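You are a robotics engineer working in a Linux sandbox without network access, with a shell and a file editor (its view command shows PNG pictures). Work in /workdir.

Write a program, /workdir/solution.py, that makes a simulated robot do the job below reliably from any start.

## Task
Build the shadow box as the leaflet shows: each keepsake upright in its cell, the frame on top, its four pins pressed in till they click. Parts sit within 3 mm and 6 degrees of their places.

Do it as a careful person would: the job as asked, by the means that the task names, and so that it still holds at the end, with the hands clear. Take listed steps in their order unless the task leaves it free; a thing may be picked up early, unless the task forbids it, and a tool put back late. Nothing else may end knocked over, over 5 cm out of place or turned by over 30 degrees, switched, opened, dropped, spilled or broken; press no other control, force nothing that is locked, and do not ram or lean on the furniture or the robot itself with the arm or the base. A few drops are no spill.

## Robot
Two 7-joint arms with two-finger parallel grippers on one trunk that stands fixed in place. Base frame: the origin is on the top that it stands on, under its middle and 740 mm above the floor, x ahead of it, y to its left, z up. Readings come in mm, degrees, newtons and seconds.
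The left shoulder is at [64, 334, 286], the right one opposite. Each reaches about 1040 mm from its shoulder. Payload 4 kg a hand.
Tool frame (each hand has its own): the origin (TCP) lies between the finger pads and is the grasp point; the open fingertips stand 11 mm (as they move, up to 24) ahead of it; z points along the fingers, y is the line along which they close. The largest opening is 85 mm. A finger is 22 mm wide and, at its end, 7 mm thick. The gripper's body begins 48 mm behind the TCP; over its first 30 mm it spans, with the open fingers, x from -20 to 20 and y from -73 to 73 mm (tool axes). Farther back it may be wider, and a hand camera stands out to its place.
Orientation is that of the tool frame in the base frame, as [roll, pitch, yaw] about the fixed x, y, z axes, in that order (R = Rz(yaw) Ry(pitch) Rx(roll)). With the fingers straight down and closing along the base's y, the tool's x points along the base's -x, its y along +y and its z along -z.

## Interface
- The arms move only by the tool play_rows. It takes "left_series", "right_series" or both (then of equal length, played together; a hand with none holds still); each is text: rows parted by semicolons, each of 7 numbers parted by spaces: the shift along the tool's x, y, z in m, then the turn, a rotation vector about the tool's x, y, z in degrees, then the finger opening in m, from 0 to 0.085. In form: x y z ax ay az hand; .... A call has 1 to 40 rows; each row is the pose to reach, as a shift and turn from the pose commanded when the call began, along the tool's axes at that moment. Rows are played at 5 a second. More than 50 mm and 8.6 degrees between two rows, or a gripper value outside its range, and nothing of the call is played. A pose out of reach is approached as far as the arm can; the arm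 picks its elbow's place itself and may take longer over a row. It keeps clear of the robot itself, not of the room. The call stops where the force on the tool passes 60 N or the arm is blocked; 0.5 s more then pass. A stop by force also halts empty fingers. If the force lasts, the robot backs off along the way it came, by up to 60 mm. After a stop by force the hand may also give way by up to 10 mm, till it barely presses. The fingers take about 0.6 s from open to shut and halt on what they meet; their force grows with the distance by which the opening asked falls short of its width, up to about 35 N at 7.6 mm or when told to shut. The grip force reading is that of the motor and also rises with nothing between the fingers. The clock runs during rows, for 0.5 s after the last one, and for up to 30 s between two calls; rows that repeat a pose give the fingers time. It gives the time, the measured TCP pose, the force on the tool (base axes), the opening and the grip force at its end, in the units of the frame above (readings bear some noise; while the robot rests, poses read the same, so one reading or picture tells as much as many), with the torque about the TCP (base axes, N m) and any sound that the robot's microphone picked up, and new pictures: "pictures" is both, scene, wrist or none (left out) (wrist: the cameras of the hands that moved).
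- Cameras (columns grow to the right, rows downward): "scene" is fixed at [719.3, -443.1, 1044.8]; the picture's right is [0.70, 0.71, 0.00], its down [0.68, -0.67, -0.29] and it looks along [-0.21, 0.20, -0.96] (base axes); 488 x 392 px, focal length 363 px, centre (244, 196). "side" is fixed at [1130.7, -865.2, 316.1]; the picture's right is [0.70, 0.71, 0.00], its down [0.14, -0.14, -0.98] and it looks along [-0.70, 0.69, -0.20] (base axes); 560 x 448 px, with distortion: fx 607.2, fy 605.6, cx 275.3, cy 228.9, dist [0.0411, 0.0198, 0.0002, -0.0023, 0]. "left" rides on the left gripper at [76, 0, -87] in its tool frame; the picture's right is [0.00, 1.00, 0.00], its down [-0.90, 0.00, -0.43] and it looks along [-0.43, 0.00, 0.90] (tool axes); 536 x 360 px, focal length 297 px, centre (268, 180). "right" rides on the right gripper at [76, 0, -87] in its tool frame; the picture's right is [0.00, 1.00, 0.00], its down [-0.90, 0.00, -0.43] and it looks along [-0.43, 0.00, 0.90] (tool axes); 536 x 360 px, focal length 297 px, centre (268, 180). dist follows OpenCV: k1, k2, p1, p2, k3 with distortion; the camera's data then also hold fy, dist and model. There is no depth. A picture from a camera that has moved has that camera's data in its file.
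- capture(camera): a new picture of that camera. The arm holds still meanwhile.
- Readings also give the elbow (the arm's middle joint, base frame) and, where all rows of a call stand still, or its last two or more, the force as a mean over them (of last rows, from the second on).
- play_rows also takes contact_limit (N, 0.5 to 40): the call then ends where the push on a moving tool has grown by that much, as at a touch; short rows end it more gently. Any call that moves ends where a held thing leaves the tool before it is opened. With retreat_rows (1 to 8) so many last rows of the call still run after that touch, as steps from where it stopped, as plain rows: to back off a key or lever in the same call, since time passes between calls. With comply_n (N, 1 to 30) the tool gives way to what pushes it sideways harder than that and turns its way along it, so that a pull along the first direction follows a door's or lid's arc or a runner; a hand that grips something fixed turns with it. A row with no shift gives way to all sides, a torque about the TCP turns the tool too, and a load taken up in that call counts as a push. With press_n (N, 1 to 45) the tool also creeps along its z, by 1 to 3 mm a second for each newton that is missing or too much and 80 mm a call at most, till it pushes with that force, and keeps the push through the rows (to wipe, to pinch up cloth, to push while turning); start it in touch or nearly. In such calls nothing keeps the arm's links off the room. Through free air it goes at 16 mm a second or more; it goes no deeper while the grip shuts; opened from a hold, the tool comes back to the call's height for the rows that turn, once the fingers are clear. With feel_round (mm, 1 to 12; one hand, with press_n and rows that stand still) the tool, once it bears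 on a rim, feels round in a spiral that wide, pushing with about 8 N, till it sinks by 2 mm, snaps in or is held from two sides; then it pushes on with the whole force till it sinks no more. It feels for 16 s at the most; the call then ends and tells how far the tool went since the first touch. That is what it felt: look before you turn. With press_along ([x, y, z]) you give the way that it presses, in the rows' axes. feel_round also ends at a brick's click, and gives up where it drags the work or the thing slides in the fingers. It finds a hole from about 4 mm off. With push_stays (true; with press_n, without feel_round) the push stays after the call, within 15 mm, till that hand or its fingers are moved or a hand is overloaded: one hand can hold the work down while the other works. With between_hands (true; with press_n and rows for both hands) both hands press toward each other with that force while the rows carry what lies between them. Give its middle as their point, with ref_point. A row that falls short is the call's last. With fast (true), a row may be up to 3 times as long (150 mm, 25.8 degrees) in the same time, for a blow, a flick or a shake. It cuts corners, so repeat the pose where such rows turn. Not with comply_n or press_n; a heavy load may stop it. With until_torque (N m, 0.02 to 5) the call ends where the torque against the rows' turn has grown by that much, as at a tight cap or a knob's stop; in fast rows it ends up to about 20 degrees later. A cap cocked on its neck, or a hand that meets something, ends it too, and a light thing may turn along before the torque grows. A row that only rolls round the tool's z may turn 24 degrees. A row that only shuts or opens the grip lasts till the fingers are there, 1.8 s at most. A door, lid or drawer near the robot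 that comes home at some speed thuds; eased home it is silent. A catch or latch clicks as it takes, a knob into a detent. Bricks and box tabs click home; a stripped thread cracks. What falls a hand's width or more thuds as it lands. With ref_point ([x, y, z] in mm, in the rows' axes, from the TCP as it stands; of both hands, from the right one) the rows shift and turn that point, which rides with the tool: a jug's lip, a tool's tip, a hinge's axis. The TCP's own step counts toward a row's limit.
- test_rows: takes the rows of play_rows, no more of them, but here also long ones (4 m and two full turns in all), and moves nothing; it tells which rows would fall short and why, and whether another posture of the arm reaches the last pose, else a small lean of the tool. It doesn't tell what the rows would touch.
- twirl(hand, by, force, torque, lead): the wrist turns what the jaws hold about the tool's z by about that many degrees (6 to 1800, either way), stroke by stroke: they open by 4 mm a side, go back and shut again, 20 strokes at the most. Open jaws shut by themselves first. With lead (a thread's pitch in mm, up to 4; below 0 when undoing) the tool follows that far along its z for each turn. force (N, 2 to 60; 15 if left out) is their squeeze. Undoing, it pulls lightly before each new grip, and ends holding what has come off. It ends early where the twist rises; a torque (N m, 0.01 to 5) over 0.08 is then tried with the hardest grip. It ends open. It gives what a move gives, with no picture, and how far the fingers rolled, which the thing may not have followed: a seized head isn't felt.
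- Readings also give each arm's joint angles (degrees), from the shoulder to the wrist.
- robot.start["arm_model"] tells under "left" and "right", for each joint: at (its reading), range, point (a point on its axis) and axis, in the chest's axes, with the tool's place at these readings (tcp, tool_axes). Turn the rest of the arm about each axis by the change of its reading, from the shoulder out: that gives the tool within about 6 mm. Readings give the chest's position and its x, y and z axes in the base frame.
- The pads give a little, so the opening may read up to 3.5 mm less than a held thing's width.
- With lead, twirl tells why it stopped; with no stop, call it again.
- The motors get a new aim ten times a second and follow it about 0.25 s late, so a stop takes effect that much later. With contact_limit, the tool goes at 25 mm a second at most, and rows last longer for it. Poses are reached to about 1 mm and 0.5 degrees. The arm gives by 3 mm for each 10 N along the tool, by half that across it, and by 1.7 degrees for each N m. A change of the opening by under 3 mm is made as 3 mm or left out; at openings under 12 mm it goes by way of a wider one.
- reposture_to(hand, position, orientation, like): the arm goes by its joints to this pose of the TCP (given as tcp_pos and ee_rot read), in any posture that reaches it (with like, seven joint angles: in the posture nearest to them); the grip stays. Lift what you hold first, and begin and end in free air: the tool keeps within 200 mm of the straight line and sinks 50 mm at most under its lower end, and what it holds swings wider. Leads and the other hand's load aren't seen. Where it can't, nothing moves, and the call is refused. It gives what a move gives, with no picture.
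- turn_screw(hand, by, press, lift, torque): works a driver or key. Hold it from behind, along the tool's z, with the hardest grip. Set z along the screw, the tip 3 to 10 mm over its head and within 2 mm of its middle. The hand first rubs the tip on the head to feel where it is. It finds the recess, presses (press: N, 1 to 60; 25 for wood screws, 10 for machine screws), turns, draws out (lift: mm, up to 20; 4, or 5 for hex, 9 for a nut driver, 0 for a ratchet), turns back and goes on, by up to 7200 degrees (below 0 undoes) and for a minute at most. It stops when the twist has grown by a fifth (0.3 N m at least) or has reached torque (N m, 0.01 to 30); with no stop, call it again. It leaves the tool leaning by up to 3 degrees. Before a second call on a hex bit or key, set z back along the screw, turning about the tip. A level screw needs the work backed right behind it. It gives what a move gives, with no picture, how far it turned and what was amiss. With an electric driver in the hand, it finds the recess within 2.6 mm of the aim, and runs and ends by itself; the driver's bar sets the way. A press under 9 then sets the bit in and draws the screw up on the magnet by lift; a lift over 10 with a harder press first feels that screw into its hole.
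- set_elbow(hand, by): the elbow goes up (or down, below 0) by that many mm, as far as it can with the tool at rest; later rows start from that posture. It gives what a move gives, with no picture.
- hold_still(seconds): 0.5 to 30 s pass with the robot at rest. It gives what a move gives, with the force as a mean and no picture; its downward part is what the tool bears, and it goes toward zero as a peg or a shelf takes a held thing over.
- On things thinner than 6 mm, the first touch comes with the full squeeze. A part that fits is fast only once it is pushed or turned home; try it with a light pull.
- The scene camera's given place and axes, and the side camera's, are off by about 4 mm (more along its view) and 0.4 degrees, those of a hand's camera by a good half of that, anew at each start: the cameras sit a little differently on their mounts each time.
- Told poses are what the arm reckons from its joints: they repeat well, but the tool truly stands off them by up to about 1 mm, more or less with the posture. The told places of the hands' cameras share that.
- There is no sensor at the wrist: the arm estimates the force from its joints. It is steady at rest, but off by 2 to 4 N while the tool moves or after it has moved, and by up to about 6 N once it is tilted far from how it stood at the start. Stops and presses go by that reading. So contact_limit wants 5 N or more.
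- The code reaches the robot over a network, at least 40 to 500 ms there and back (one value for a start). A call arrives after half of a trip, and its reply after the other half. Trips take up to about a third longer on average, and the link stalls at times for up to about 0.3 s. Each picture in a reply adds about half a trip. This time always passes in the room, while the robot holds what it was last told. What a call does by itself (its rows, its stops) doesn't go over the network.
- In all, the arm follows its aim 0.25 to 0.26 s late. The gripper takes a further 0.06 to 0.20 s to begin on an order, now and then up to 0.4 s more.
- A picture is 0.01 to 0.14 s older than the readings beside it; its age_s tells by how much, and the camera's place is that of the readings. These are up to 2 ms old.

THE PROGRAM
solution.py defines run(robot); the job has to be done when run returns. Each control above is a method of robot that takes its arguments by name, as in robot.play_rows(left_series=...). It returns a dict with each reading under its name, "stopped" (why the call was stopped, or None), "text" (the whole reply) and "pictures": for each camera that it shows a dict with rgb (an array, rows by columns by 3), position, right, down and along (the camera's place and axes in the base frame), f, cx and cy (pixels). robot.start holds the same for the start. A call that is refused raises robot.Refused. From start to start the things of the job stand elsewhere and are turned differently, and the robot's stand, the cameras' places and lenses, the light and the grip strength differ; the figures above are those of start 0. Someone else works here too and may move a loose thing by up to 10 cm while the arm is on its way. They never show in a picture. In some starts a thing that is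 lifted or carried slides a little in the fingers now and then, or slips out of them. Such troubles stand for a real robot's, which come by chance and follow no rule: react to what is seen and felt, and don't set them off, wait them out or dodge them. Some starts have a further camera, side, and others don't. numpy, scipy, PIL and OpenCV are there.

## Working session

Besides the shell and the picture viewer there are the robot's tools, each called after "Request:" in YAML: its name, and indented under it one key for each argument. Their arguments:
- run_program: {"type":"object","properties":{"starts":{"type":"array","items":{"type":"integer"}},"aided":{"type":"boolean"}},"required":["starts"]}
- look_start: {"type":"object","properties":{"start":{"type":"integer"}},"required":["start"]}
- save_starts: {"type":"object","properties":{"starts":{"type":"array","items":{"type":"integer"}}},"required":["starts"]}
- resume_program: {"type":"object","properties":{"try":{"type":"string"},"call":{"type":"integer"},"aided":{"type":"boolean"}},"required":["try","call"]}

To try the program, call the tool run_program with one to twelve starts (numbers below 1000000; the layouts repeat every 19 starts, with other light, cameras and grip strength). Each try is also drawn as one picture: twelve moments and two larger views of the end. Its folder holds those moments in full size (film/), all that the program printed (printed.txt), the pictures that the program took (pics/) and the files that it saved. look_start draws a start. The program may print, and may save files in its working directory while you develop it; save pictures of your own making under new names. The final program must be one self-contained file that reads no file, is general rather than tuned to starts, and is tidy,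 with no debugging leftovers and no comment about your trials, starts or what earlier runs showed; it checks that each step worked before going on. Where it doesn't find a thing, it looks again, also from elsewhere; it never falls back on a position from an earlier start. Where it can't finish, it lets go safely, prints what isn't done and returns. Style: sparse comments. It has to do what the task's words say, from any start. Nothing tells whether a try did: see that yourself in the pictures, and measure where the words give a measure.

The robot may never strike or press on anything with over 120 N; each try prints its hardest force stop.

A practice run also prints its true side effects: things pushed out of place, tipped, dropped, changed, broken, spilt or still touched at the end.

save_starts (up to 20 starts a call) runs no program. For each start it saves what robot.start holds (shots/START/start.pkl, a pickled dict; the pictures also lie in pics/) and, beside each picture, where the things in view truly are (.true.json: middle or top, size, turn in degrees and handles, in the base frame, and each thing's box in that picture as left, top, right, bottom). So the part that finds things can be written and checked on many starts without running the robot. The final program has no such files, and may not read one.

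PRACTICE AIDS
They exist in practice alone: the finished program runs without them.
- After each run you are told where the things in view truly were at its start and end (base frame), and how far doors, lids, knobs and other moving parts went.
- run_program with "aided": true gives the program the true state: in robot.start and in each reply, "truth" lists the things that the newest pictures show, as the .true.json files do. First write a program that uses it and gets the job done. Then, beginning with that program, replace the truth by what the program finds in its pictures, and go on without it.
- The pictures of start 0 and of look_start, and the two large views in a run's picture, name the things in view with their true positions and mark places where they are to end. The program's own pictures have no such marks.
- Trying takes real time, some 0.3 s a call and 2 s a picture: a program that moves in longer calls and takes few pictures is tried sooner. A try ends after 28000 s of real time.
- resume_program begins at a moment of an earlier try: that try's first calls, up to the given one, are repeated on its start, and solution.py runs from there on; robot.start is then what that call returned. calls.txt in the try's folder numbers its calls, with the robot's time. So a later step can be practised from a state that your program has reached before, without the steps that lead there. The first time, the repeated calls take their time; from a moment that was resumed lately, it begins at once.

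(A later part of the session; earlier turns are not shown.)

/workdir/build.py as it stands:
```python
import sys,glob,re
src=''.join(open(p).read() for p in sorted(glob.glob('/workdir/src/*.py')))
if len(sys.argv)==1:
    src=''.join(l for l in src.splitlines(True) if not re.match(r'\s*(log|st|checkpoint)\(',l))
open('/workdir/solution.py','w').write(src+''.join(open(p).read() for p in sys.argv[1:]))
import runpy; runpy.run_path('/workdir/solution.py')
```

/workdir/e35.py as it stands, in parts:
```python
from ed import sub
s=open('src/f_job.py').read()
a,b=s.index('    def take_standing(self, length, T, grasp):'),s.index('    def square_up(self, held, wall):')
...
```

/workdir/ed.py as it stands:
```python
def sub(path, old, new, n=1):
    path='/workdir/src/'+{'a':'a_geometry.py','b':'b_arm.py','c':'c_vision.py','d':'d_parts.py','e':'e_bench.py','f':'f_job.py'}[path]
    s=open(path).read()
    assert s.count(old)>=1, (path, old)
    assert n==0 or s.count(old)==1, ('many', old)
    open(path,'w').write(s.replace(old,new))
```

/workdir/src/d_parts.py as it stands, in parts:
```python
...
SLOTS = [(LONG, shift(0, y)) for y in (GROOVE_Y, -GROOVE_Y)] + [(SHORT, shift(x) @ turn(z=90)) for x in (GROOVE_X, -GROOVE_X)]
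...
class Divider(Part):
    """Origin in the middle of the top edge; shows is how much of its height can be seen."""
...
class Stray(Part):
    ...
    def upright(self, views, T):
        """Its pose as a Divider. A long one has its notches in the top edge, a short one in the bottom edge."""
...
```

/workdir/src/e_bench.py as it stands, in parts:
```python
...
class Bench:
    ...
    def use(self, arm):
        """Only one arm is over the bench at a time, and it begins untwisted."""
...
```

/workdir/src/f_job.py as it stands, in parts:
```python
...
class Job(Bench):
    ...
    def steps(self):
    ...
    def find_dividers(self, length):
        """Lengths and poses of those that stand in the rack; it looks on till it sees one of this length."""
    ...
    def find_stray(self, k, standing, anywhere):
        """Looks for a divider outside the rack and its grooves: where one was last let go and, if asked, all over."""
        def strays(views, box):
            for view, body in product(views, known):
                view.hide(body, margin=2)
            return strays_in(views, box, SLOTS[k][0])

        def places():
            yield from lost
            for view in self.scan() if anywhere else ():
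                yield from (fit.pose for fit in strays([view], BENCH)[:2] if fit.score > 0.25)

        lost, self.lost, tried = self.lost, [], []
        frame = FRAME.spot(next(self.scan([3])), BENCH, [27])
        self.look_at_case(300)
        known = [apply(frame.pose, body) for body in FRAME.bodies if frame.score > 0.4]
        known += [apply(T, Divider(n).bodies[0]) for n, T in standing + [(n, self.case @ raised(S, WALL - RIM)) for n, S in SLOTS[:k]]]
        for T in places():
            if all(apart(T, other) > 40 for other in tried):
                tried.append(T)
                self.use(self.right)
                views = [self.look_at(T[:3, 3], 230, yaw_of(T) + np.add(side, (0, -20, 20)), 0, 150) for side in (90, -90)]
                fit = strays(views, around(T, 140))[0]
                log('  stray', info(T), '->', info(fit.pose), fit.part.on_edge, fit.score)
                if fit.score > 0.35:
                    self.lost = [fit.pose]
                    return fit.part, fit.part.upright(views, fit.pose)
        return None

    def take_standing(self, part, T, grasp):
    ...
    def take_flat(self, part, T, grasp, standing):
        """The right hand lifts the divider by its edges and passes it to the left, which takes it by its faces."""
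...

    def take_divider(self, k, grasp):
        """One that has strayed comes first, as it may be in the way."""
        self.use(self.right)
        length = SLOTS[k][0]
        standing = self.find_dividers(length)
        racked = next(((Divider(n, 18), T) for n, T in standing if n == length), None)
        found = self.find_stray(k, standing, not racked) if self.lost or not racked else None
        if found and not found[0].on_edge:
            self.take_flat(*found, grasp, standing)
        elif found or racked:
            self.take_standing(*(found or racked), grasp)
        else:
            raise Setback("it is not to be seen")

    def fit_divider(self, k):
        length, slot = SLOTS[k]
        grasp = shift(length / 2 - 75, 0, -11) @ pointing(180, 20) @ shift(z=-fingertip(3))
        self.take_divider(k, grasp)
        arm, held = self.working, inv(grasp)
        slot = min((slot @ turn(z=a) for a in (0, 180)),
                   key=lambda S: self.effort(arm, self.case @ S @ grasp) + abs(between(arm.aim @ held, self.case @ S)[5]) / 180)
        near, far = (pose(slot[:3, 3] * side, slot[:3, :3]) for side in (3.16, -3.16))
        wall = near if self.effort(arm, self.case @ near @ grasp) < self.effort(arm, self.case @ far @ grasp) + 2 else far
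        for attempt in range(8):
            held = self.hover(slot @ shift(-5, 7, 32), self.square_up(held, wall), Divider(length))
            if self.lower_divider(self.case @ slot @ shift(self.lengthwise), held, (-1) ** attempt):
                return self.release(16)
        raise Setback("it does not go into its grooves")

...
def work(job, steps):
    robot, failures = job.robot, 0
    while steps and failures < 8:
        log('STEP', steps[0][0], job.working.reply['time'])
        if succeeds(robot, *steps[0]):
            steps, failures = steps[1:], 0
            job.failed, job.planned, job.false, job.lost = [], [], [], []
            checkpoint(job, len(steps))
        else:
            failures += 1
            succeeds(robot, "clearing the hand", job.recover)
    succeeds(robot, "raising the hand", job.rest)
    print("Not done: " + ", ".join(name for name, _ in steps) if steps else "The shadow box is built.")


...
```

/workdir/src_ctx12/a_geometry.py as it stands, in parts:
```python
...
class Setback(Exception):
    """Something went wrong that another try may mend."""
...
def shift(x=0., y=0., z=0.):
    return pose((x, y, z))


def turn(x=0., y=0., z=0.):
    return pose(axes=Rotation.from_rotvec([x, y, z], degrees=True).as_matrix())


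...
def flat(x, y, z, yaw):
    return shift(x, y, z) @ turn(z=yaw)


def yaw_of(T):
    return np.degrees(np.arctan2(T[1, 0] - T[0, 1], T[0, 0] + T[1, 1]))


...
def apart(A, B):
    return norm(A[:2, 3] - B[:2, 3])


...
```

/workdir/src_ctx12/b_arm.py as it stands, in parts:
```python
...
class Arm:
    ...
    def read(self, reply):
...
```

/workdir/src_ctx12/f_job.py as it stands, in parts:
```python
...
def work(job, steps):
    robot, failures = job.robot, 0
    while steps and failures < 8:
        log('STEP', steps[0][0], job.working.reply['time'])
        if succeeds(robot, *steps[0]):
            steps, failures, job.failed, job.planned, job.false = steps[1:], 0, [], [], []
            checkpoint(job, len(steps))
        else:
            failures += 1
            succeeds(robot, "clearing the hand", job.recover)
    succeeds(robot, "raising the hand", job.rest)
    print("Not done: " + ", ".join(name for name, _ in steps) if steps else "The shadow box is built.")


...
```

Request:
run_program:
  starts: [84,85,86,87,88,89,90,91,92,93,94,95]

```text
start 84: the program ran to its end; ended at 504 s after 250 calls; force stops 0; side effects: none; picture: runs/087_start84/film.png
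truly, at the start (base frame, mm): keepsake case middle [502.0, -207.0, 18.0], turned 0.0 degrees; lighthouse tile middle [248.0, -205.0, 19.0], turned -3.0 degrees; star tile middle [333.0, -128.0, 17.0], turned 0.0 degrees; boat tile middle [156.0, -320.0, 17.0], turned -69.0 degrees; compass tile middle [127.0, -122.0, 17.0], turned -111.0 degrees; heart tile middle [340.0, -316.0, 18.0], turned -57.0 degrees; bottle tile middle [248.0, -128.0, 18.0], turned -2.0 degrees; house tile middle [248.0, -282.0, 18.0], turned 1.0 degrees; photo tile middle [333.0, -205.0, 17.0], turned -3.0 degrees; spool tile middle [137.0, -237.0, 20.0], turned 154.0 degrees; long divider middle [737.0, -330.0, 17.0], turned 1.0 degrees; short divider middle [736.0, -264.0, 17.0], turned 1.0 degrees; long divider middle [737.0, -297.0, 17.0], turned 1.0 degrees; short divider middle [735.0, -231.0, 17.0], turned 1.0 degrees; glazed frame middle [733.0, -121.0, 20.0], turned 1.0 degrees; corner pin middle [195.0, -157.0, 15.0], turned -56.0 degrees
truly, at the end (base frame, mm): keepsake case middle [499.0, -204.0, 18.0], turned -1.0 degrees; lighthouse tile middle [248.0, -205.0, 19.0], turned -3.0 degrees; star tile middle [333.0, -128.0, 17.0], turned 0.0 degrees; boat tile middle [156.0, -320.0, 17.0], turned -69.0 degrees; compass tile middle [127.0, -122.0, 17.0], turned -111.0 degrees; heart tile middle [340.0, -316.0, 18.0], turned -57.0 degrees; bottle tile middle [248.0, -128.0, 18.0], turned -2.0 degrees; house tile middle [248.0, -282.0, 18.0], turned 1.0 degrees; photo tile middle [333.0, -205.0, 17.0], turned -3.0 degrees; spool tile middle [137.0, -237.0, 20.0], turned 154.0 degrees; long divider middle [499.0, -229.0, 19.0], turned -1.0 degrees; short divider middle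 [529.0, -204.0, 19.0], turned 89.0 degrees; long divider middle [500.0, -178.0, 19.0], turned -1.0 degrees; short divider middle [470.0, -203.0, 19.0], turned 89.0 degrees; glazed frame middle [733.0, -120.0, 20.0], turned 1.0 degrees; corner pin middle [195.0, -157.0, 15.0], turned -56.0 degrees
a long divider: it slipped out of the fingers
a long divider: something is in the way of the fingers
a long divider: dropped
The shadow box is built.

start 85: the program ran to its end; ended at 355 s after 182 calls; force stops 0; side effects: none; picture: runs/087_start85/film.png
truly, at the start (base frame, mm): keepsake case middle [495.0, -182.0, 18.0], turned 0.0 degrees; lighthouse tile middle [248.0, -205.0, 19.0], turned -3.0 degrees; star tile middle [333.0, -128.0, 17.0], turned 0.0 degrees; boat tile middle [163.0, -282.0, 18.0], turned 3.0 degrees; compass tile middle [109.0, -102.0, 14.0], turned 163.0 degrees; heart tile middle [333.0, -282.0, 18.0], turned 2.0 degrees; bottle tile middle [248.0, -128.0, 18.0], turned -2.0 degrees; house tile middle [238.0, -310.0, 18.0], turned -111.0 degrees; photo tile middle [333.0, -205.0, 17.0], turned -3.0 degrees; spool tile middle [137.0, -215.0, 20.0], turned 173.0 degrees; long divider middle [755.0, -319.0, 17.0], turned 2.0 degrees; short divider middle [753.0, -253.0, 17.0], turned 2.0 degrees; long divider middle [754.0, -286.0, 17.0], turned 2.0 degrees; short divider middle [752.0, -220.0, 17.0], turned 2.0 degrees; glazed frame middle [748.0, -109.0, 20.0], turned 2.0 degrees; corner pin middle [186.0, -108.0, 15.0], turned 176.0 degrees
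truly, at the end (base frame, mm): keepsake case middle [494.0, -188.0, 18.0], turned 1.0 degrees; lighthouse tile middle [248.0, -205.0, 19.0], turned -3.0 degrees; star tile middle [333.0, -128.0, 17.0], turned 0.0 degrees; boat tile middle [163.0, -282.0, 18.0], turned 3.0 degrees; compass tile middle [109.0, -102.0, 14.0], turned 163.0 degrees; heart tile middle [333.0, -282.0, 18.0], turned 2.0 degrees; bottle tile middle [248.0, -128.0, 18.0], turned -2.0 degrees; house tile middle [238.0, -310.0, 18.0], turned -111.0 degrees; photo tile middle [333.0, -205.0, 17.0], turned -3.0 degrees; spool tile middle [137.0, -215.0, 20.0], turned 173.0 degrees; long divider middle [495.0, -213.0, 19.0], turned 1.0 degrees; short divider middle [524.0, -187.0, 19.0], turned 91.0 degrees; long divider middle [494.0, -162.0, 19.0], turned 1.0 degrees; short divider middle [465.0, -188.0, 19.0], turned 91.0 degrees; glazed frame middle [748.0, -111.0, 20.0], turned 2.0 degrees; corner pin middle [186.0, -108.0, 15.0], turned 176.0 degrees
a short divider: dropped
The shadow box is built.

start 86: the program ran to its end; ended at 300 s after 173 calls; force stops 0; side effects: none; picture: runs/087_start86/film.png
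truly, at the start (base frame, mm): keepsake case middle [558.0, -199.0, 18.0], turned 2.0 degrees; lighthouse tile middle [298.0, -205.0, 19.0], turned -3.0 degrees; star tile middle [408.0, -109.0, 17.0], turned 2.0 degrees; boat tile middle [170.0, -310.0, 17.0], turned -41.0 degrees; compass tile middle [177.0, -126.0, 17.0], turned 118.0 degrees; heart tile middle [383.0, -258.0, 18.0], turned 116.0 degrees; bottle tile middle [166.0, -25.0, 16.0], turned -22.0 degrees; house tile middle [292.0, -307.0, 18.0], turned 106.0 degrees; photo tile middle [405.0, -173.0, 17.0], turned 176.0 degrees; spool tile middle [283.0, -128.0, 20.0], turned -137.0 degrees; long divider middle [796.0, -339.0, 17.0], turned 0.0 degrees; short divider middle [796.0, -273.0, 17.0], turned 0.0 degrees; long divider middle [796.0, -306.0, 17.0], turned 0.0 degrees; short divider middle [796.0, -240.0, 17.0], turned 0.0 degrees; glazed frame middle [796.0, -129.0, 20.0], turned 0.0 degrees; corner pin middle [225.0, -191.0, 15.0], turned 56.0 degrees
truly, at the end (base frame, mm): keepsake case middle [562.0, -193.0, 18.0], turned 2.0 degrees; lighthouse tile middle [298.0, -205.0, 19.0], turned -3.0 degrees; star tile middle [408.0, -109.0, 17.0], turned 2.0 degrees; boat tile middle [170.0, -310.0, 17.0], turned -41.0 degrees; compass tile middle [177.0, -126.0, 17.0], turned 118.0 degrees; heart tile middle [383.0, -258.0, 18.0], turned 116.0 degrees; bottle tile middle [166.0, -25.0, 16.0], turned -22.0 degrees; house tile middle [292.0, -307.0, 18.0], turned 106.0 degrees; photo tile middle [405.0, -173.0, 17.0], turned 176.0 degrees; spool tile middle [283.0, -128.0, 20.0], turned -137.0 degrees; long divider middle [563.0, -219.0, 19.0], turned 2.0 degrees; short divider middle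 [591.0, -192.0, 19.0], turned -88.0 degrees; long divider middle [561.0, -167.0, 19.0], turned 2.0 degrees; short divider middle [532.0, -194.0, 19.0], turned -88.0 degrees; glazed frame middle [796.0, -126.0, 20.0], turned 0.0 degrees; corner pin middle [225.0, -191.0, 15.0], turned 56.0 degrees
a long divider: dropped
The shadow box is built.

start 87: the program ran to its end; ended at 655 s after 345 calls; force stops 0; side effects: none; picture: runs/087_start87/film.png
truly, at the start (base frame, mm): keepsake case middle [505.0, -208.0, 18.0], turned 100.0 degrees; lighthouse tile middle [248.0, -205.0, 19.0], turned -3.0 degrees; star tile middle [333.0, -128.0, 17.0], turned 0.0 degrees; boat tile middle [163.0, -282.0, 18.0], turned 3.0 degrees; compass tile middle [112.0, -105.0, 15.0], turned 57.0 degrees; heart tile middle [333.0, -282.0, 18.0], turned 2.0 degrees; bottle tile middle [248.0, -128.0, 18.0], turned -2.0 degrees; house tile middle [248.0, -282.0, 18.0], turned 1.0 degrees; photo tile middle [333.0, -205.0, 17.0], turned -3.0 degrees; spool tile middle [163.0, -205.0, 20.0], turned 0.0 degrees; long divider middle [739.0, -339.0, 17.0], turned -2.0 degrees; short divider middle [742.0, -273.0, 17.0], turned -2.0 degrees; long divider middle [741.0, -306.0, 17.0], turned -2.0 degrees; short divider middle [744.0, -240.0, 17.0], turned -2.0 degrees; glazed frame middle [748.0, -129.0, 20.0], turned -2.0 degrees; corner pin middle [119.0, -52.0, 9.0], turned 153.0 degrees
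truly, at the end (base frame, mm): keepsake case middle [507.0, -208.0, 18.0], turned 100.0 degrees; lighthouse tile middle [248.0, -205.0, 19.0], turned -3.0 degrees; star tile middle [333.0, -128.0, 17.0], turned 0.0 degrees; boat tile middle [163.0, -282.0, 18.0], turned 3.0 degrees; compass tile middle [112.0, -105.0, 15.0], turned 57.0 degrees; heart tile middle [333.0, -282.0, 18.0], turned 2.0 degrees; bottle tile middle [248.0, -128.0, 18.0], turned -2.0 degrees; house tile middle [248.0, -282.0, 18.0], turned 1.0 degrees; photo tile middle [333.0, -205.0, 17.0], turned -3.0 degrees; spool tile middle [163.0, -205.0, 20.0], turned 0.0 degrees; long divider middle [533.0, -204.0, 19.0], turned -80.0 degrees; short divider middle [743.0, -258.0, 14.0], turned -2.0 degrees; long divider middle [483.0, -213.0, 19.0], turned -80.0 degrees; short divider middle [745.0, -237.0, 17.0], turned -2.0 degrees; glazed frame middle [749.0, -127.0, 20.0], turned -2.0 degrees; corner pin middle [119.0, -52.0, 9.0], turned 153.0 degrees
a short divider: dropped
a short divider: something is in the way of the fingers
a short divider: something is in the way of the fingers
a short divider: something is in the way of the fingers
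a short divider: something is in the way of the fingers
a short divider: something is in the way of the fingers
a short divider: something is in the way of the fingers
a short divider: something is in the way of the fingers
Not done: a short divider, a short divider

start 88: the program ran to its end; ended at 478 s after 221 calls; force stops 0; side effects: none; picture: runs/087_start88/film.png
truly, at the start (base frame, mm): keepsake case middle [505.0, -192.0, 18.0], turned 0.0 degrees; lighthouse tile middle [248.0, -205.0, 19.0], turned -3.0 degrees; star tile middle [439.0, -56.0, 9.0], turned -87.0 degrees; boat tile middle [163.0, -282.0, 18.0], turned 3.0 degrees; compass tile middle [163.0, -128.0, 17.0], turned -1.0 degrees; heart tile middle [345.0, -307.0, 18.0], turned 80.0 degrees; bottle tile middle [236.0, 45.0, 10.0], turned 83.0 degrees; house tile middle [248.0, -282.0, 18.0], turned 1.0 degrees; photo tile middle [351.0, -174.0, 17.0], turned 128.0 degrees; spool tile middle [163.0, -205.0, 20.0], turned 0.0 degrees; long divider middle [746.0, -339.0, 17.0], turned 0.0 degrees; short divider middle [746.0, -273.0, 17.0], turned 0.0 degrees; long divider middle [746.0, -306.0, 17.0], turned 0.0 degrees; short divider middle [746.0, -240.0, 17.0], turned 0.0 degrees; glazed frame middle [752.0, -101.0, 20.0], turned -14.0 degrees; corner pin middle [123.0, -63.0, 10.0], turned -178.0 degrees
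truly, at the end (base frame, mm): keepsake case middle [506.0, -185.0, 18.0], turned 0.0 degrees; lighthouse tile middle [248.0, -205.0, 19.0], turned -3.0 degrees; star tile middle [439.0, -56.0, 9.0], turned -87.0 degrees; boat tile middle [163.0, -282.0, 18.0], turned 3.0 degrees; compass tile middle [163.0, -128.0, 17.0], turned -1.0 degrees; heart tile middle [345.0, -307.0, 18.0], turned 80.0 degrees; bottle tile middle [236.0, 45.0, 10.0], turned 83.0 degrees; house tile middle [248.0, -282.0, 18.0], turned 1.0 degrees; photo tile middle [351.0, -174.0, 17.0], turned 128.0 degrees; spool tile middle [163.0, -205.0, 20.0], turned 0.0 degrees; long divider middle [506.0, -211.0, 19.0], turned 0.0 degrees; short divider middle [476.0, -185.0, 19.0], turned -90.0 degrees; long divider middle [506.0, -159.0, 19.0], turned 0.0 degrees; short divider middle [536.0, -185.0, 19.0], turned -90.0 degrees; glazed frame middle [752.0, -98.0, 20.0], turned -14.0 degrees; corner pin middle [123.0, -63.0, 10.0], turned -178.0 degrees
a long divider: dropped
a short divider: it slipped out of the fingers
The shadow box is built.

start 89: the program ran to its end; ended at 383 s after 182 calls; force stops 0; side effects: none; picture: runs/087_start89/film.png
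truly, at the start (base frame, mm): keepsake case middle [497.0, -186.0, 18.0], turned -4.0 degrees; lighthouse tile middle [248.0, -205.0, 19.0], turned -3.0 degrees; star tile middle [333.0, -128.0, 17.0], turned 0.0 degrees; boat tile middle [155.0, -295.0, 18.0], turned 30.0 degrees; compass tile middle [105.0, -78.0, 14.0], turned 24.0 degrees; heart tile middle [333.0, -282.0, 18.0], turned 2.0 degrees; bottle tile middle [209.0, 47.0, 10.0], turned -91.0 degrees; house tile middle [248.0, -282.0, 18.0], turned 1.0 degrees; photo tile middle [333.0, -205.0, 17.0], turned -3.0 degrees; spool tile middle [163.0, -205.0, 20.0], turned 0.0 degrees; long divider middle [752.0, -331.0, 17.0], turned 3.0 degrees; short divider middle [749.0, -265.0, 17.0], turned 3.0 degrees; long divider middle [750.0, -298.0, 17.0], turned 3.0 degrees; short divider middle [747.0, -232.0, 17.0], turned 3.0 degrees; glazed frame middle [741.0, -121.0, 20.0], turned 3.0 degrees; corner pin middle [168.0, -84.0, 15.0], turned -102.0 degrees
truly, at the end (base frame, mm): keepsake case middle [497.0, -180.0, 18.0], turned -4.0 degrees; lighthouse tile middle [248.0, -205.0, 19.0], turned -3.0 degrees; star tile middle [333.0, -128.0, 17.0], turned 0.0 degrees; boat tile middle [155.0, -295.0, 18.0], turned 30.0 degrees; compass tile middle [105.0, -78.0, 14.0], turned 24.0 degrees; heart tile middle [333.0, -282.0, 18.0], turned 2.0 degrees; bottle tile middle [209.0, 47.0, 10.0], turned -91.0 degrees; house tile middle [248.0, -282.0, 18.0], turned 1.0 degrees; photo tile middle [333.0, -205.0, 17.0], turned -3.0 degrees; spool tile middle [163.0, -205.0, 20.0], turned 0.0 degrees; long divider middle [496.0, -206.0, 19.0], turned -4.0 degrees; short divider middle [527.0, -183.0, 19.0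], turned 86.0 degrees; long divider middle [499.0, -155.0, 19.0], turned -4.0 degrees; short divider middle [468.0, -178.0, 19.0], turned 86.0 degrees; glazed frame middle [741.0, -121.0, 20.0], turned 3.0 degrees; corner pin middle [168.0, -84.0, 15.0], turned -102.0 degrees
a short divider: dropped
The shadow box is built.

start 90: the program ran to its end; ended at 370 s after 186 calls; force stops 0; side effects: none; picture: runs/087_start90/film.png
truly, at the start (base frame, mm): keepsake case middle [518.0, -219.0, 18.0], turned 90.0 degrees; lighthouse tile middle [248.0, -205.0, 19.0], turned -3.0 degrees; star tile middle [333.0, -128.0, 17.0], turned 0.0 degrees; boat tile middle [163.0, -282.0, 18.0], turned 3.0 degrees; compass tile middle [227.0, -131.0, 17.0], turned -49.0 degrees; heart tile middle [333.0, -282.0, 18.0], turned 2.0 degrees; bottle tile middle [170.0, 28.0, 10.0], turned 102.0 degrees; house tile middle [248.0, -282.0, 18.0], turned 1.0 degrees; photo tile middle [333.0, -205.0, 17.0], turned -3.0 degrees; spool tile middle [118.0, -198.0, 19.0], turned -154.0 degrees; long divider middle [748.0, -326.0, 17.0], turned 0.0 degrees; short divider middle [748.0, -260.0, 17.0], turned 0.0 degrees; long divider middle [748.0, -293.0, 17.0], turned 0.0 degrees; short divider middle [748.0, -227.0, 17.0], turned 0.0 degrees; glazed frame middle [745.0, -91.0, 20.0], turned 7.0 degrees; corner pin middle [173.0, -52.0, 27.0], turned -90.0 degrees
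truly, at the end (base frame, mm): keepsake case middle [520.0, -222.0, 18.0], turned 90.0 degrees; lighthouse tile middle [248.0, -205.0, 19.0], turned -3.0 degrees; star tile middle [333.0, -128.0, 17.0], turned 0.0 degrees; boat tile middle [163.0, -282.0, 18.0], turned 3.0 degrees; compass tile middle [227.0, -131.0, 17.0], turned -49.0 degrees; heart tile middle [333.0, -282.0, 18.0], turned 2.0 degrees; bottle tile middle [170.0, 28.0, 10.0], turned 102.0 degrees; house tile middle [248.0, -282.0, 18.0], turned 1.0 degrees; photo tile middle [333.0, -205.0, 17.0], turned -3.0 degrees; spool tile middle [118.0, -198.0, 19.0], turned -154.0 degrees; long divider middle [546.0, -222.0, 19.0], turned -90.0 degrees; short divider middle [521.0, -192.0, 19.0], turned 0.0 degrees; long divider middle [495.0, -222.0, 19.0], turned -90.0 degrees; short divider middle [521.0, -251.0, 19.0], turned 0.0 degrees; glazed frame middle [745.0, -93.0, 20.0], turned 7.0 degrees; corner pin middle [173.0, -52.0, 27.0], turned -90.0 degrees
a long divider: dropped
The shadow box is built.

start 91: the program ran to its end; ended at 348 s after 190 calls; force stops 0; side effects: none; picture: runs/087_start91/film.png
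truly, at the start (base frame, mm): keepsake case middle [505.0, -192.0, 18.0], turned 0.0 degrees; lighthouse tile middle [248.0, -205.0, 19.0], turned -3.0 degrees; star tile middle [441.0, -56.0, 9.0], turned -45.0 degrees; boat tile middle [163.0, -282.0, 18.0], turned 3.0 degrees; compass tile middle [163.0, -128.0, 17.0], turned -1.0 degrees; heart tile middle [355.0, -320.0, 17.0], turned -25.0 degrees; bottle tile middle [226.0, 29.0, 10.0], turned 173.0 degrees; house tile middle [248.0, -282.0, 18.0], turned 1.0 degrees; photo tile middle [328.0, -169.0, 17.0], turned -53.0 degrees; spool tile middle [163.0, -205.0, 20.0], turned 0.0 degrees; long divider middle [735.0, -314.0, 17.0], turned -4.0 degrees; short divider middle [740.0, -248.0, 17.0], turned -4.0 degrees; long divider middle [737.0, -281.0, 17.0], turned -4.0 degrees; short divider middle [742.0, -215.0, 17.0], turned -4.0 degrees; glazed frame middle [749.0, -105.0, 20.0], turned -4.0 degrees; corner pin middle [221.0, -74.0, 14.0], turned -121.0 degrees
truly, at the end (base frame, mm): 
a short divider: dropped
The shadow box is built.

start 92: the program ran to its end; ended at 324 s after 184 calls; force stops 0; side effects: none; picture: runs/087_start92/film.png
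truly, at the start (base frame, mm): keepsake case middle [563.0, -182.0, 18.0], turned -2.0 degrees; lighthouse tile middle [298.0, -205.0, 19.0], turned -3.0 degrees; star tile middle [402.0, -76.0, 19.0], turned 19.0 degrees; boat tile middle [192.0, -304.0, 18.0], turned -64.0 degrees; compass tile middle [266.0, -115.0, 17.0], turned -31.0 degrees; heart tile middle [383.0, -282.0, 18.0], turned 2.0 degrees; bottle tile middle [310.0, 5.0, 10.0], turned -103.0 degrees; house tile middle [310.0, -307.0, 18.0], turned 93.0 degrees; photo tile middle [407.0, -205.0, 17.0], turned -176.0 degrees; spool tile middle [213.0, -205.0, 20.0], turned 0.0 degrees; long divider middle [792.0, -318.0, 17.0], turned 0.0 degrees; short divider middle [792.0, -252.0, 17.0], turned 0.0 degrees; long divider middle [792.0, -285.0, 17.0], turned 0.0 degrees; short divider middle [792.0, -219.0, 17.0], turned 0.0 degrees; glazed frame middle [793.0, -108.0, 20.0], turned 0.0 degrees; corner pin middle [168.0, -72.0, 9.0], turned 176.0 degrees
truly, at the end (base frame, mm): keepsake case middle [561.0, -183.0, 18.0], turned -2.0 degrees; lighthouse tile middle [298.0, -205.0, 19.0], turned -3.0 degrees; star tile middle [402.0, -76.0, 19.0], turned 19.0 degrees; boat tile middle [192.0, -304.0, 18.0], turned -64.0 degrees; compass tile middle [266.0, -115.0, 17.0], turned -31.0 degrees; heart tile middle [383.0, -282.0, 18.0], turned 2.0 degrees; bottle tile middle [310.0, 5.0, 10.0], turned -103.0 degrees; house tile middle [310.0, -307.0, 18.0], turned 93.0 degrees; photo tile middle [407.0, -205.0, 17.0], turned -176.0 degrees; spool tile middle [213.0, -205.0, 20.0], turned 0.0 degrees; long divider middle [560.0, -208.0, 19.0], turned -2.0 degrees; short divider middle [590.0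, -183.0, 19.0], turned 88.0 degrees; long divider middle [561.0, -157.0, 19.0], turned -2.0 degrees; short divider middle [531.0, -182.0, 19.0], turned 88.0 degrees; glazed frame middle [793.0, -109.0, 20.0], turned 0.0 degrees; corner pin middle [168.0, -72.0, 9.0], turned 176.0 degrees
a long divider: dropped
The shadow box is built.

start 93: the program ran to its end; ended at 448 s after 254 calls; force stops 0; side effects: none; picture: runs/087_start93/film.png
truly, at the start (base frame, mm): keepsake case middle [505.0, -192.0, 18.0], turned 0.0 degrees; lighthouse tile middle [253.0, -196.0, 19.0], turned -2.0 degrees; star tile middle [337.0, -118.0, 17.0], turned 1.0 degrees; boat tile middle [179.0, -303.0, 18.0], turned -32.0 degrees; compass tile middle [167.0, -120.0, 17.0], turned 0.0 degrees; heart tile middle [363.0, -261.0, 18.0], turned 90.0 degrees; bottle tile middle [252.0, -119.0, 18.0], turned -1.0 degrees; house tile middle [254.0, -273.0, 18.0], turned 2.0 degrees; photo tile middle [338.0, -195.0, 17.0], turned -2.0 degrees; spool tile middle [108.0, -211.0, 17.0], turned 157.0 degrees; long divider middle [746.0, -339.0, 17.0], turned 0.0 degrees; short divider middle [746.0, -273.0, 17.0], turned 0.0 degrees; long divider middle [746.0, -306.0, 17.0], turned 0.0 degrees; short divider middle [746.0, -240.0, 17.0], turned 0.0 degrees; glazed frame middle [742.0, -107.0, 20.0], turned -22.0 degrees; corner pin middle [197.0, -68.0, 14.0], turned -136.0 degrees
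truly, at the end (base frame, mm): keepsake case middle [507.0, -195.0, 18.0], turned 0.0 degrees; lighthouse tile middle [253.0, -196.0, 19.0], turned -2.0 degrees; star tile middle [337.0, -118.0, 17.0], turned 1.0 degrees; boat tile middle [179.0, -303.0, 18.0], turned -32.0 degrees; compass tile middle [167.0, -120.0, 17.0], turned 0.0 degrees; heart tile middle [363.0, -261.0, 18.0], turned 90.0 degrees; bottle tile middle [252.0, -119.0, 18.0], turned -1.0 degrees; house tile middle [254.0, -273.0, 18.0], turned 2.0 degrees; photo tile middle [338.0, -195.0, 17.0], turned -2.0 degrees; spool tile middle [108.0, -211.0, 17.0], turned 157.0 degrees; long divider middle [507.0, -220.0, 19.0], turned 0.0 degrees; short divider middle [537.0, -195.0, 19.0], turned 90.0 degrees; long divider middle [507.0, -169.0, 19.0], turned 0.0 degrees; short divider middle [478.0, -195.0, 19.0], turned 90.0 degrees; glazed frame middle [742.0, -107.0, 20.0], turned -22.0 degrees; corner pin middle [197.0, -68.0, 14.0], turned -136.0 degrees
a short divider: dropped
The shadow box is built.

start 94: the program ran to its end; ended at 381 s after 203 calls; force stops 0; side effects: none; picture: runs/087_start94/film.png
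truly, at the start (base frame, mm): keepsake case middle [502.0, -246.0, 18.0], turned 102.0 degrees; lighthouse tile middle [259.0, -202.0, 19.0], turned -108.0 degrees; star tile middle [475.0, -59.0, 9.0], turned 137.0 degrees; boat tile middle [178.0, -317.0, 18.0], turned 176.0 degrees; compass tile middle [156.0, -105.0, 17.0], turned -71.0 degrees; heart tile middle [333.0, -282.0, 18.0], turned 2.0 degrees; bottle tile middle [296.0, -98.0, 18.0], turned 8.0 degrees; house tile middle [248.0, -282.0, 18.0], turned 1.0 degrees; photo tile middle [337.0, -168.0, 17.0], turned -87.0 degrees; spool tile middle [173.0, -215.0, 20.0], turned 112.0 degrees; long divider middle [748.0, -346.0, 17.0], turned 2.0 degrees; short divider middle [745.0, -280.0, 17.0], turned 2.0 degrees; long divider middle [747.0, -313.0, 17.0], turned 2.0 degrees; short divider middle [744.0, -247.0, 17.0], turned 2.0 degrees; glazed frame middle [740.0, -136.0, 20.0], turned 2.0 degrees; corner pin middle [211.0, -79.0, 15.0], turned -180.0 degrees
truly, at the end (base frame, mm): keepsake case middle [498.0, -250.0, 18.0], turned 102.0 degrees; lighthouse tile middle [259.0, -202.0, 19.0], turned -108.0 degrees; star tile middle [475.0, -59.0, 9.0], turned 137.0 degrees; boat tile middle [178.0, -317.0, 18.0], turned 176.0 degrees; compass tile middle [156.0, -105.0, 17.0], turned -71.0 degrees; heart tile middle [333.0, -282.0, 18.0], turned 2.0 degrees; bottle tile middle [296.0, -98.0, 18.0], turned 8.0 degrees; house tile middle [248.0, -282.0, 18.0], turned 1.0 degrees; photo tile middle [337.0, -168.0, 17.0], turned -87.0 degrees; spool tile middle [173.0, -215.0, 20.0], turned 112.0 degrees; long divider middle [523.0, -245.0, 19.0], turned -78.0 degrees; short divider middle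 [492.0, -221.0, 19.0], turned -168.0 degrees; long divider middle [473.0, -255.0, 19.0], turned -78.0 degrees; short divider middle [504.0, -279.0, 19.0], turned 12.0 degrees; glazed frame middle [740.0, -137.0, 20.0], turned 2.0 degrees; corner pin middle [211.0, -79.0, 15.0], turned -180.0 degrees
a long divider: dropped
The shadow box is built.

start 95: the program ran to its end; ended at 313 s after 176 calls; force stops 0; side effects: none; picture: runs/087_start95/film.png
truly, at the start (base frame, mm): keepsake case middle [508.0, -192.0, 18.0], turned 0.0 degrees; lighthouse tile middle [239.0, -167.0, 19.0], turned -72.0 degrees; star tile middle [349.0, -108.0, 17.0], turned -5.0 degrees; boat tile middle [150.0, -320.0, 17.0], turned 105.0 degrees; compass tile middle [163.0, -128.0, 17.0], turned -1.0 degrees; heart tile middle [333.0, -282.0, 18.0], turned 2.0 degrees; bottle tile middle [196.0, 47.0, 10.0], turned -98.0 degrees; house tile middle [242.0, -296.0, 18.0], turned -141.0 degrees; photo tile middle [333.0, -205.0, 17.0], turned -3.0 degrees; spool tile middle [130.0, -228.0, 20.0], turned -99.0 degrees; long divider middle [746.0, -340.0, 17.0], turned 0.0 degrees; short divider middle [746.0, -274.0, 17.0], turned 0.0 degrees; long divider middle [746.0, -307.0, 17.0], turned 0.0 degrees; short divider middle [746.0, -241.0, 17.0], turned 0.0 degrees; glazed frame middle [737.0, -95.0, 20.0], turned -7.0 degrees; corner pin middle [142.0, -74.0, 15.0], turned 168.0 degrees
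truly, at the end (base frame, mm): 
a short divider: dropped
The shadow box is built.
```

```bash
cd /workdir && cat > e36.py <<'EOF'
from ed import sub
s=open('src/f_job.py').read()
a,b=s.index('    def take_divider(self, k, grasp):'),s.index('    def fit_divider(self, k):')
s=s[:a]+'''    def take_divider(self, k, grasp):
        """One that has strayed comes first, as it may be in the way, unless it lies at the foot of its twin."""
        self.use(self.right)
        length = SLOTS[k][0]
        standing = self.find_dividers(length)
        racked = [T for n, T in standing if n == length]
        part, T = self.find_stray(k, standing, not racked) if self.lost or not racked else (None, None)
        self.lost = [T] if part else []
        if racked and (not part or T[2, 3] < 18 and min(apart(T, twin) for twin in racked) < 45):
            return self.take_standing(Divider(length, 18), racked[0], grasp)
        if not part:
            raise Setback("it is not to be seen")
        if part.on_edge:
            self.take_standing(part, T, grasp)
        else:
            self.take_flat(part, T, grasp, standing)
        self.lost = []

'''+s[b:]
open('src/f_job.py','w').write(s)
sub('f','''                    self.lost = [fit.pose]
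                    return fit.part, fit.part.upright(views, fit.pose)
        return None''','''                    return fit.part, fit.part.upright(views, fit.pose)
        return None, None''')
sub('f','            yield from lost\n','            yield from self.lost\n')
sub('f','        lost, self.lost, tried = self.lost, [], []\n','        tried = []\n')
sub('f','steps, failures = steps[1:], 0\n            job.failed, job.planned, job.false, job.lost = [], [], [], []','steps, failures, job.failed, job.planned, job.false = steps[1:], 0, [], [], []')
EOF
python3 e36.py; python3 - <<'EOF'
exec(open('/workdir/lib.py').read())
for a in (0,30,120,200):
    T=flat(0,0,0,a)
    print(a,[round(yaw_of(T@turn(z=b)@shift(0,13,-1.5)@turn(-90)),1) for b in (0,180)])
EOF
grep -n "stray\|SETBACK\|gripped\|passed\|in the way" runs/087_start84/log.txt | cut -c1-170; for s in 85 86 88 89 90 91 92 93 94 95; do grep -h "  stray" runs/087_start$s/log.txt | cut -c1-150; done
```

```text
0 [0.0, 180.0]
30 [30.0, -150.0]
120 [120.0, -60.0]
200 [-160.0, 20.0]
37:   gripped at [ 743.9 -297.3   42. ] err [ 0.7 -0.  -0.1  0.1  0.1 -0.1] F [-2.   1.4  2.6] w 2.70  
38:SETBACK a long divider it slipped out of the fingers 
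43:    #17 find_stray/scan r call 64
46:    #19 find_stray/look_at r call 68
47:    #20 find_stray/look_at r call 71
48:  stray [ 743.9 -297.    20.  -178.8    0. ] -> [ 735.1 -285.5   15.5    1.     0.1] False 0.71
50:   in the way at [ 681.3 -286.2   53. ] err [ 1.1 -0.3 -0.  -0.   0.3 -0.2] F [-0.9  0.1  0.9] w 34.30 stopped in row 4 (right hand): the force on the tool changed by 
51:SETBACK a long divider something is in the way of the fingers 
56:    #22 find_stray/scan r call 84
59:    #24 find_stray/look_at r call 88
60:    #25 find_stray/look_at r call 91
61:  stray [ 735.1 -285.5   15.5    1.     0.1] -> [ 735.7 -286.3   13.9    1.1    0.1] False 0.73
63:   gripped at [ 646.  -288.2   35.7] err [ 1.8  0.2 -3.4 -0.   0.3 -0.1] F [-1.2  2.8  6.5] w 25.90  
64:   passed at [544.9 -62.1 236.2] err [-1.   0.8 -0.1 -0.2 -0.2  0.1] F [-1.1 -0.5  1.2] w 2.70  
91:   gripped at [ 744.2 -330.1   41.5] err [ 0.2  0.   0.2 -0.2  0.  -0.1] F [-0.3  0.1  0.7] w 2.70  
93:SETBACK a long divider dropped 
104:    #36 find_stray/scan r call 167
107:    #38 find_stray/look_at r call 171
108:    #39 find_stray/look_at r call 174
109:  stray [ 643.9 -311.3   20.  -179.4    0. ] -> [ 635.9 -311.5   37.7    0.7    0. ] True 0.82
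112:   gripped at [ 643.6 -310.9   49.6] err [ 0.4 -0.3 -0.1 -0.1 -0.  -0.1] F [-0.8  1.6  1. ] w 2.70  
129:   gripped at [ 730.3 -265.    41.4] err [-0.1  0.1  0.3  0.1  0.   0.1] F [0.2 0.6 0.9] w 2.70  
147:   gripped at [ 729.5 -231.2   41.7] err [-0.4 -0.1 -0.2 -0.2  0.  -0.1] F [1.  1.3 0.6] w 2.70  
  stray [ 516.1 -202.3   20.  -119.2    0. ] -> [ 518.3 -197.9   59.3   60.8    2. ] True 0.56
  stray [ 561.8 -117.3   20.  -177.7    0. ] -> [ 555.2 -116.7   61.1    2.2    0. ] True 0.81
  stray [ 753.4 -340.9   20.  -179.9    0. ] -> [ 746.5 -340.    38.6    0.2    0.1] True 0.88
  stray [ 741.3 -270.    20.   179.9    0. ] -> [ 746.5 -236.1   30.9   -0.     0.2] True 0.43
  stray [ 741.3 -234.3   20.  -176.8    0. ] -> [ 746.1 -233.3   37.5    3.2    0. ] True 0.67
  stray [ 729.5 -310.8   20.   165.     0. ] -> [ 723.2 -309.8   37.8  165.1    0.2] True 0.82
  stray [ 649.  -205.9   20.   153.     0. ] -> [ 660.1 -195.5   30.4  150.7   10.3] False 0.69
  stray [ 699.  -294.2   20.   178.7    0. ] -> [ 692.5 -295.7   38.1   -1.3    0.1] True 0.75
  stray [ 522.6 -212.6   20.  -119.8    0. ] -> [ 525.6 -209.3   59.    60.3    2.2] True 0.45
  stray [ 422.9 -271.4   20.   101.9    0. ] -> [ 420.9 -266.5   60.9  102.     0.1] True 0.82
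  stray [ 740.7 -273.7   20.  -179.9    0. ] -> [ 745.  -240.6   29.6    0.     0.1] True 0.31
```

```bash
cd /workdir && python3 - <<'EOF'
from ed import sub
sub('f','if any(n == length for n, _ in standing):\n                break','if not self.lost and any(n == length for n, _ in standing):\n                break')
sub('f','it looks on till it sees one of this length."""','it looks on till it sees one of this length, or all if one is lost."""')
EOF
python3 build.py dev.py && rm -rf src_ctx12 && cp -r src src_ctx12
```

```text
(no output)
```

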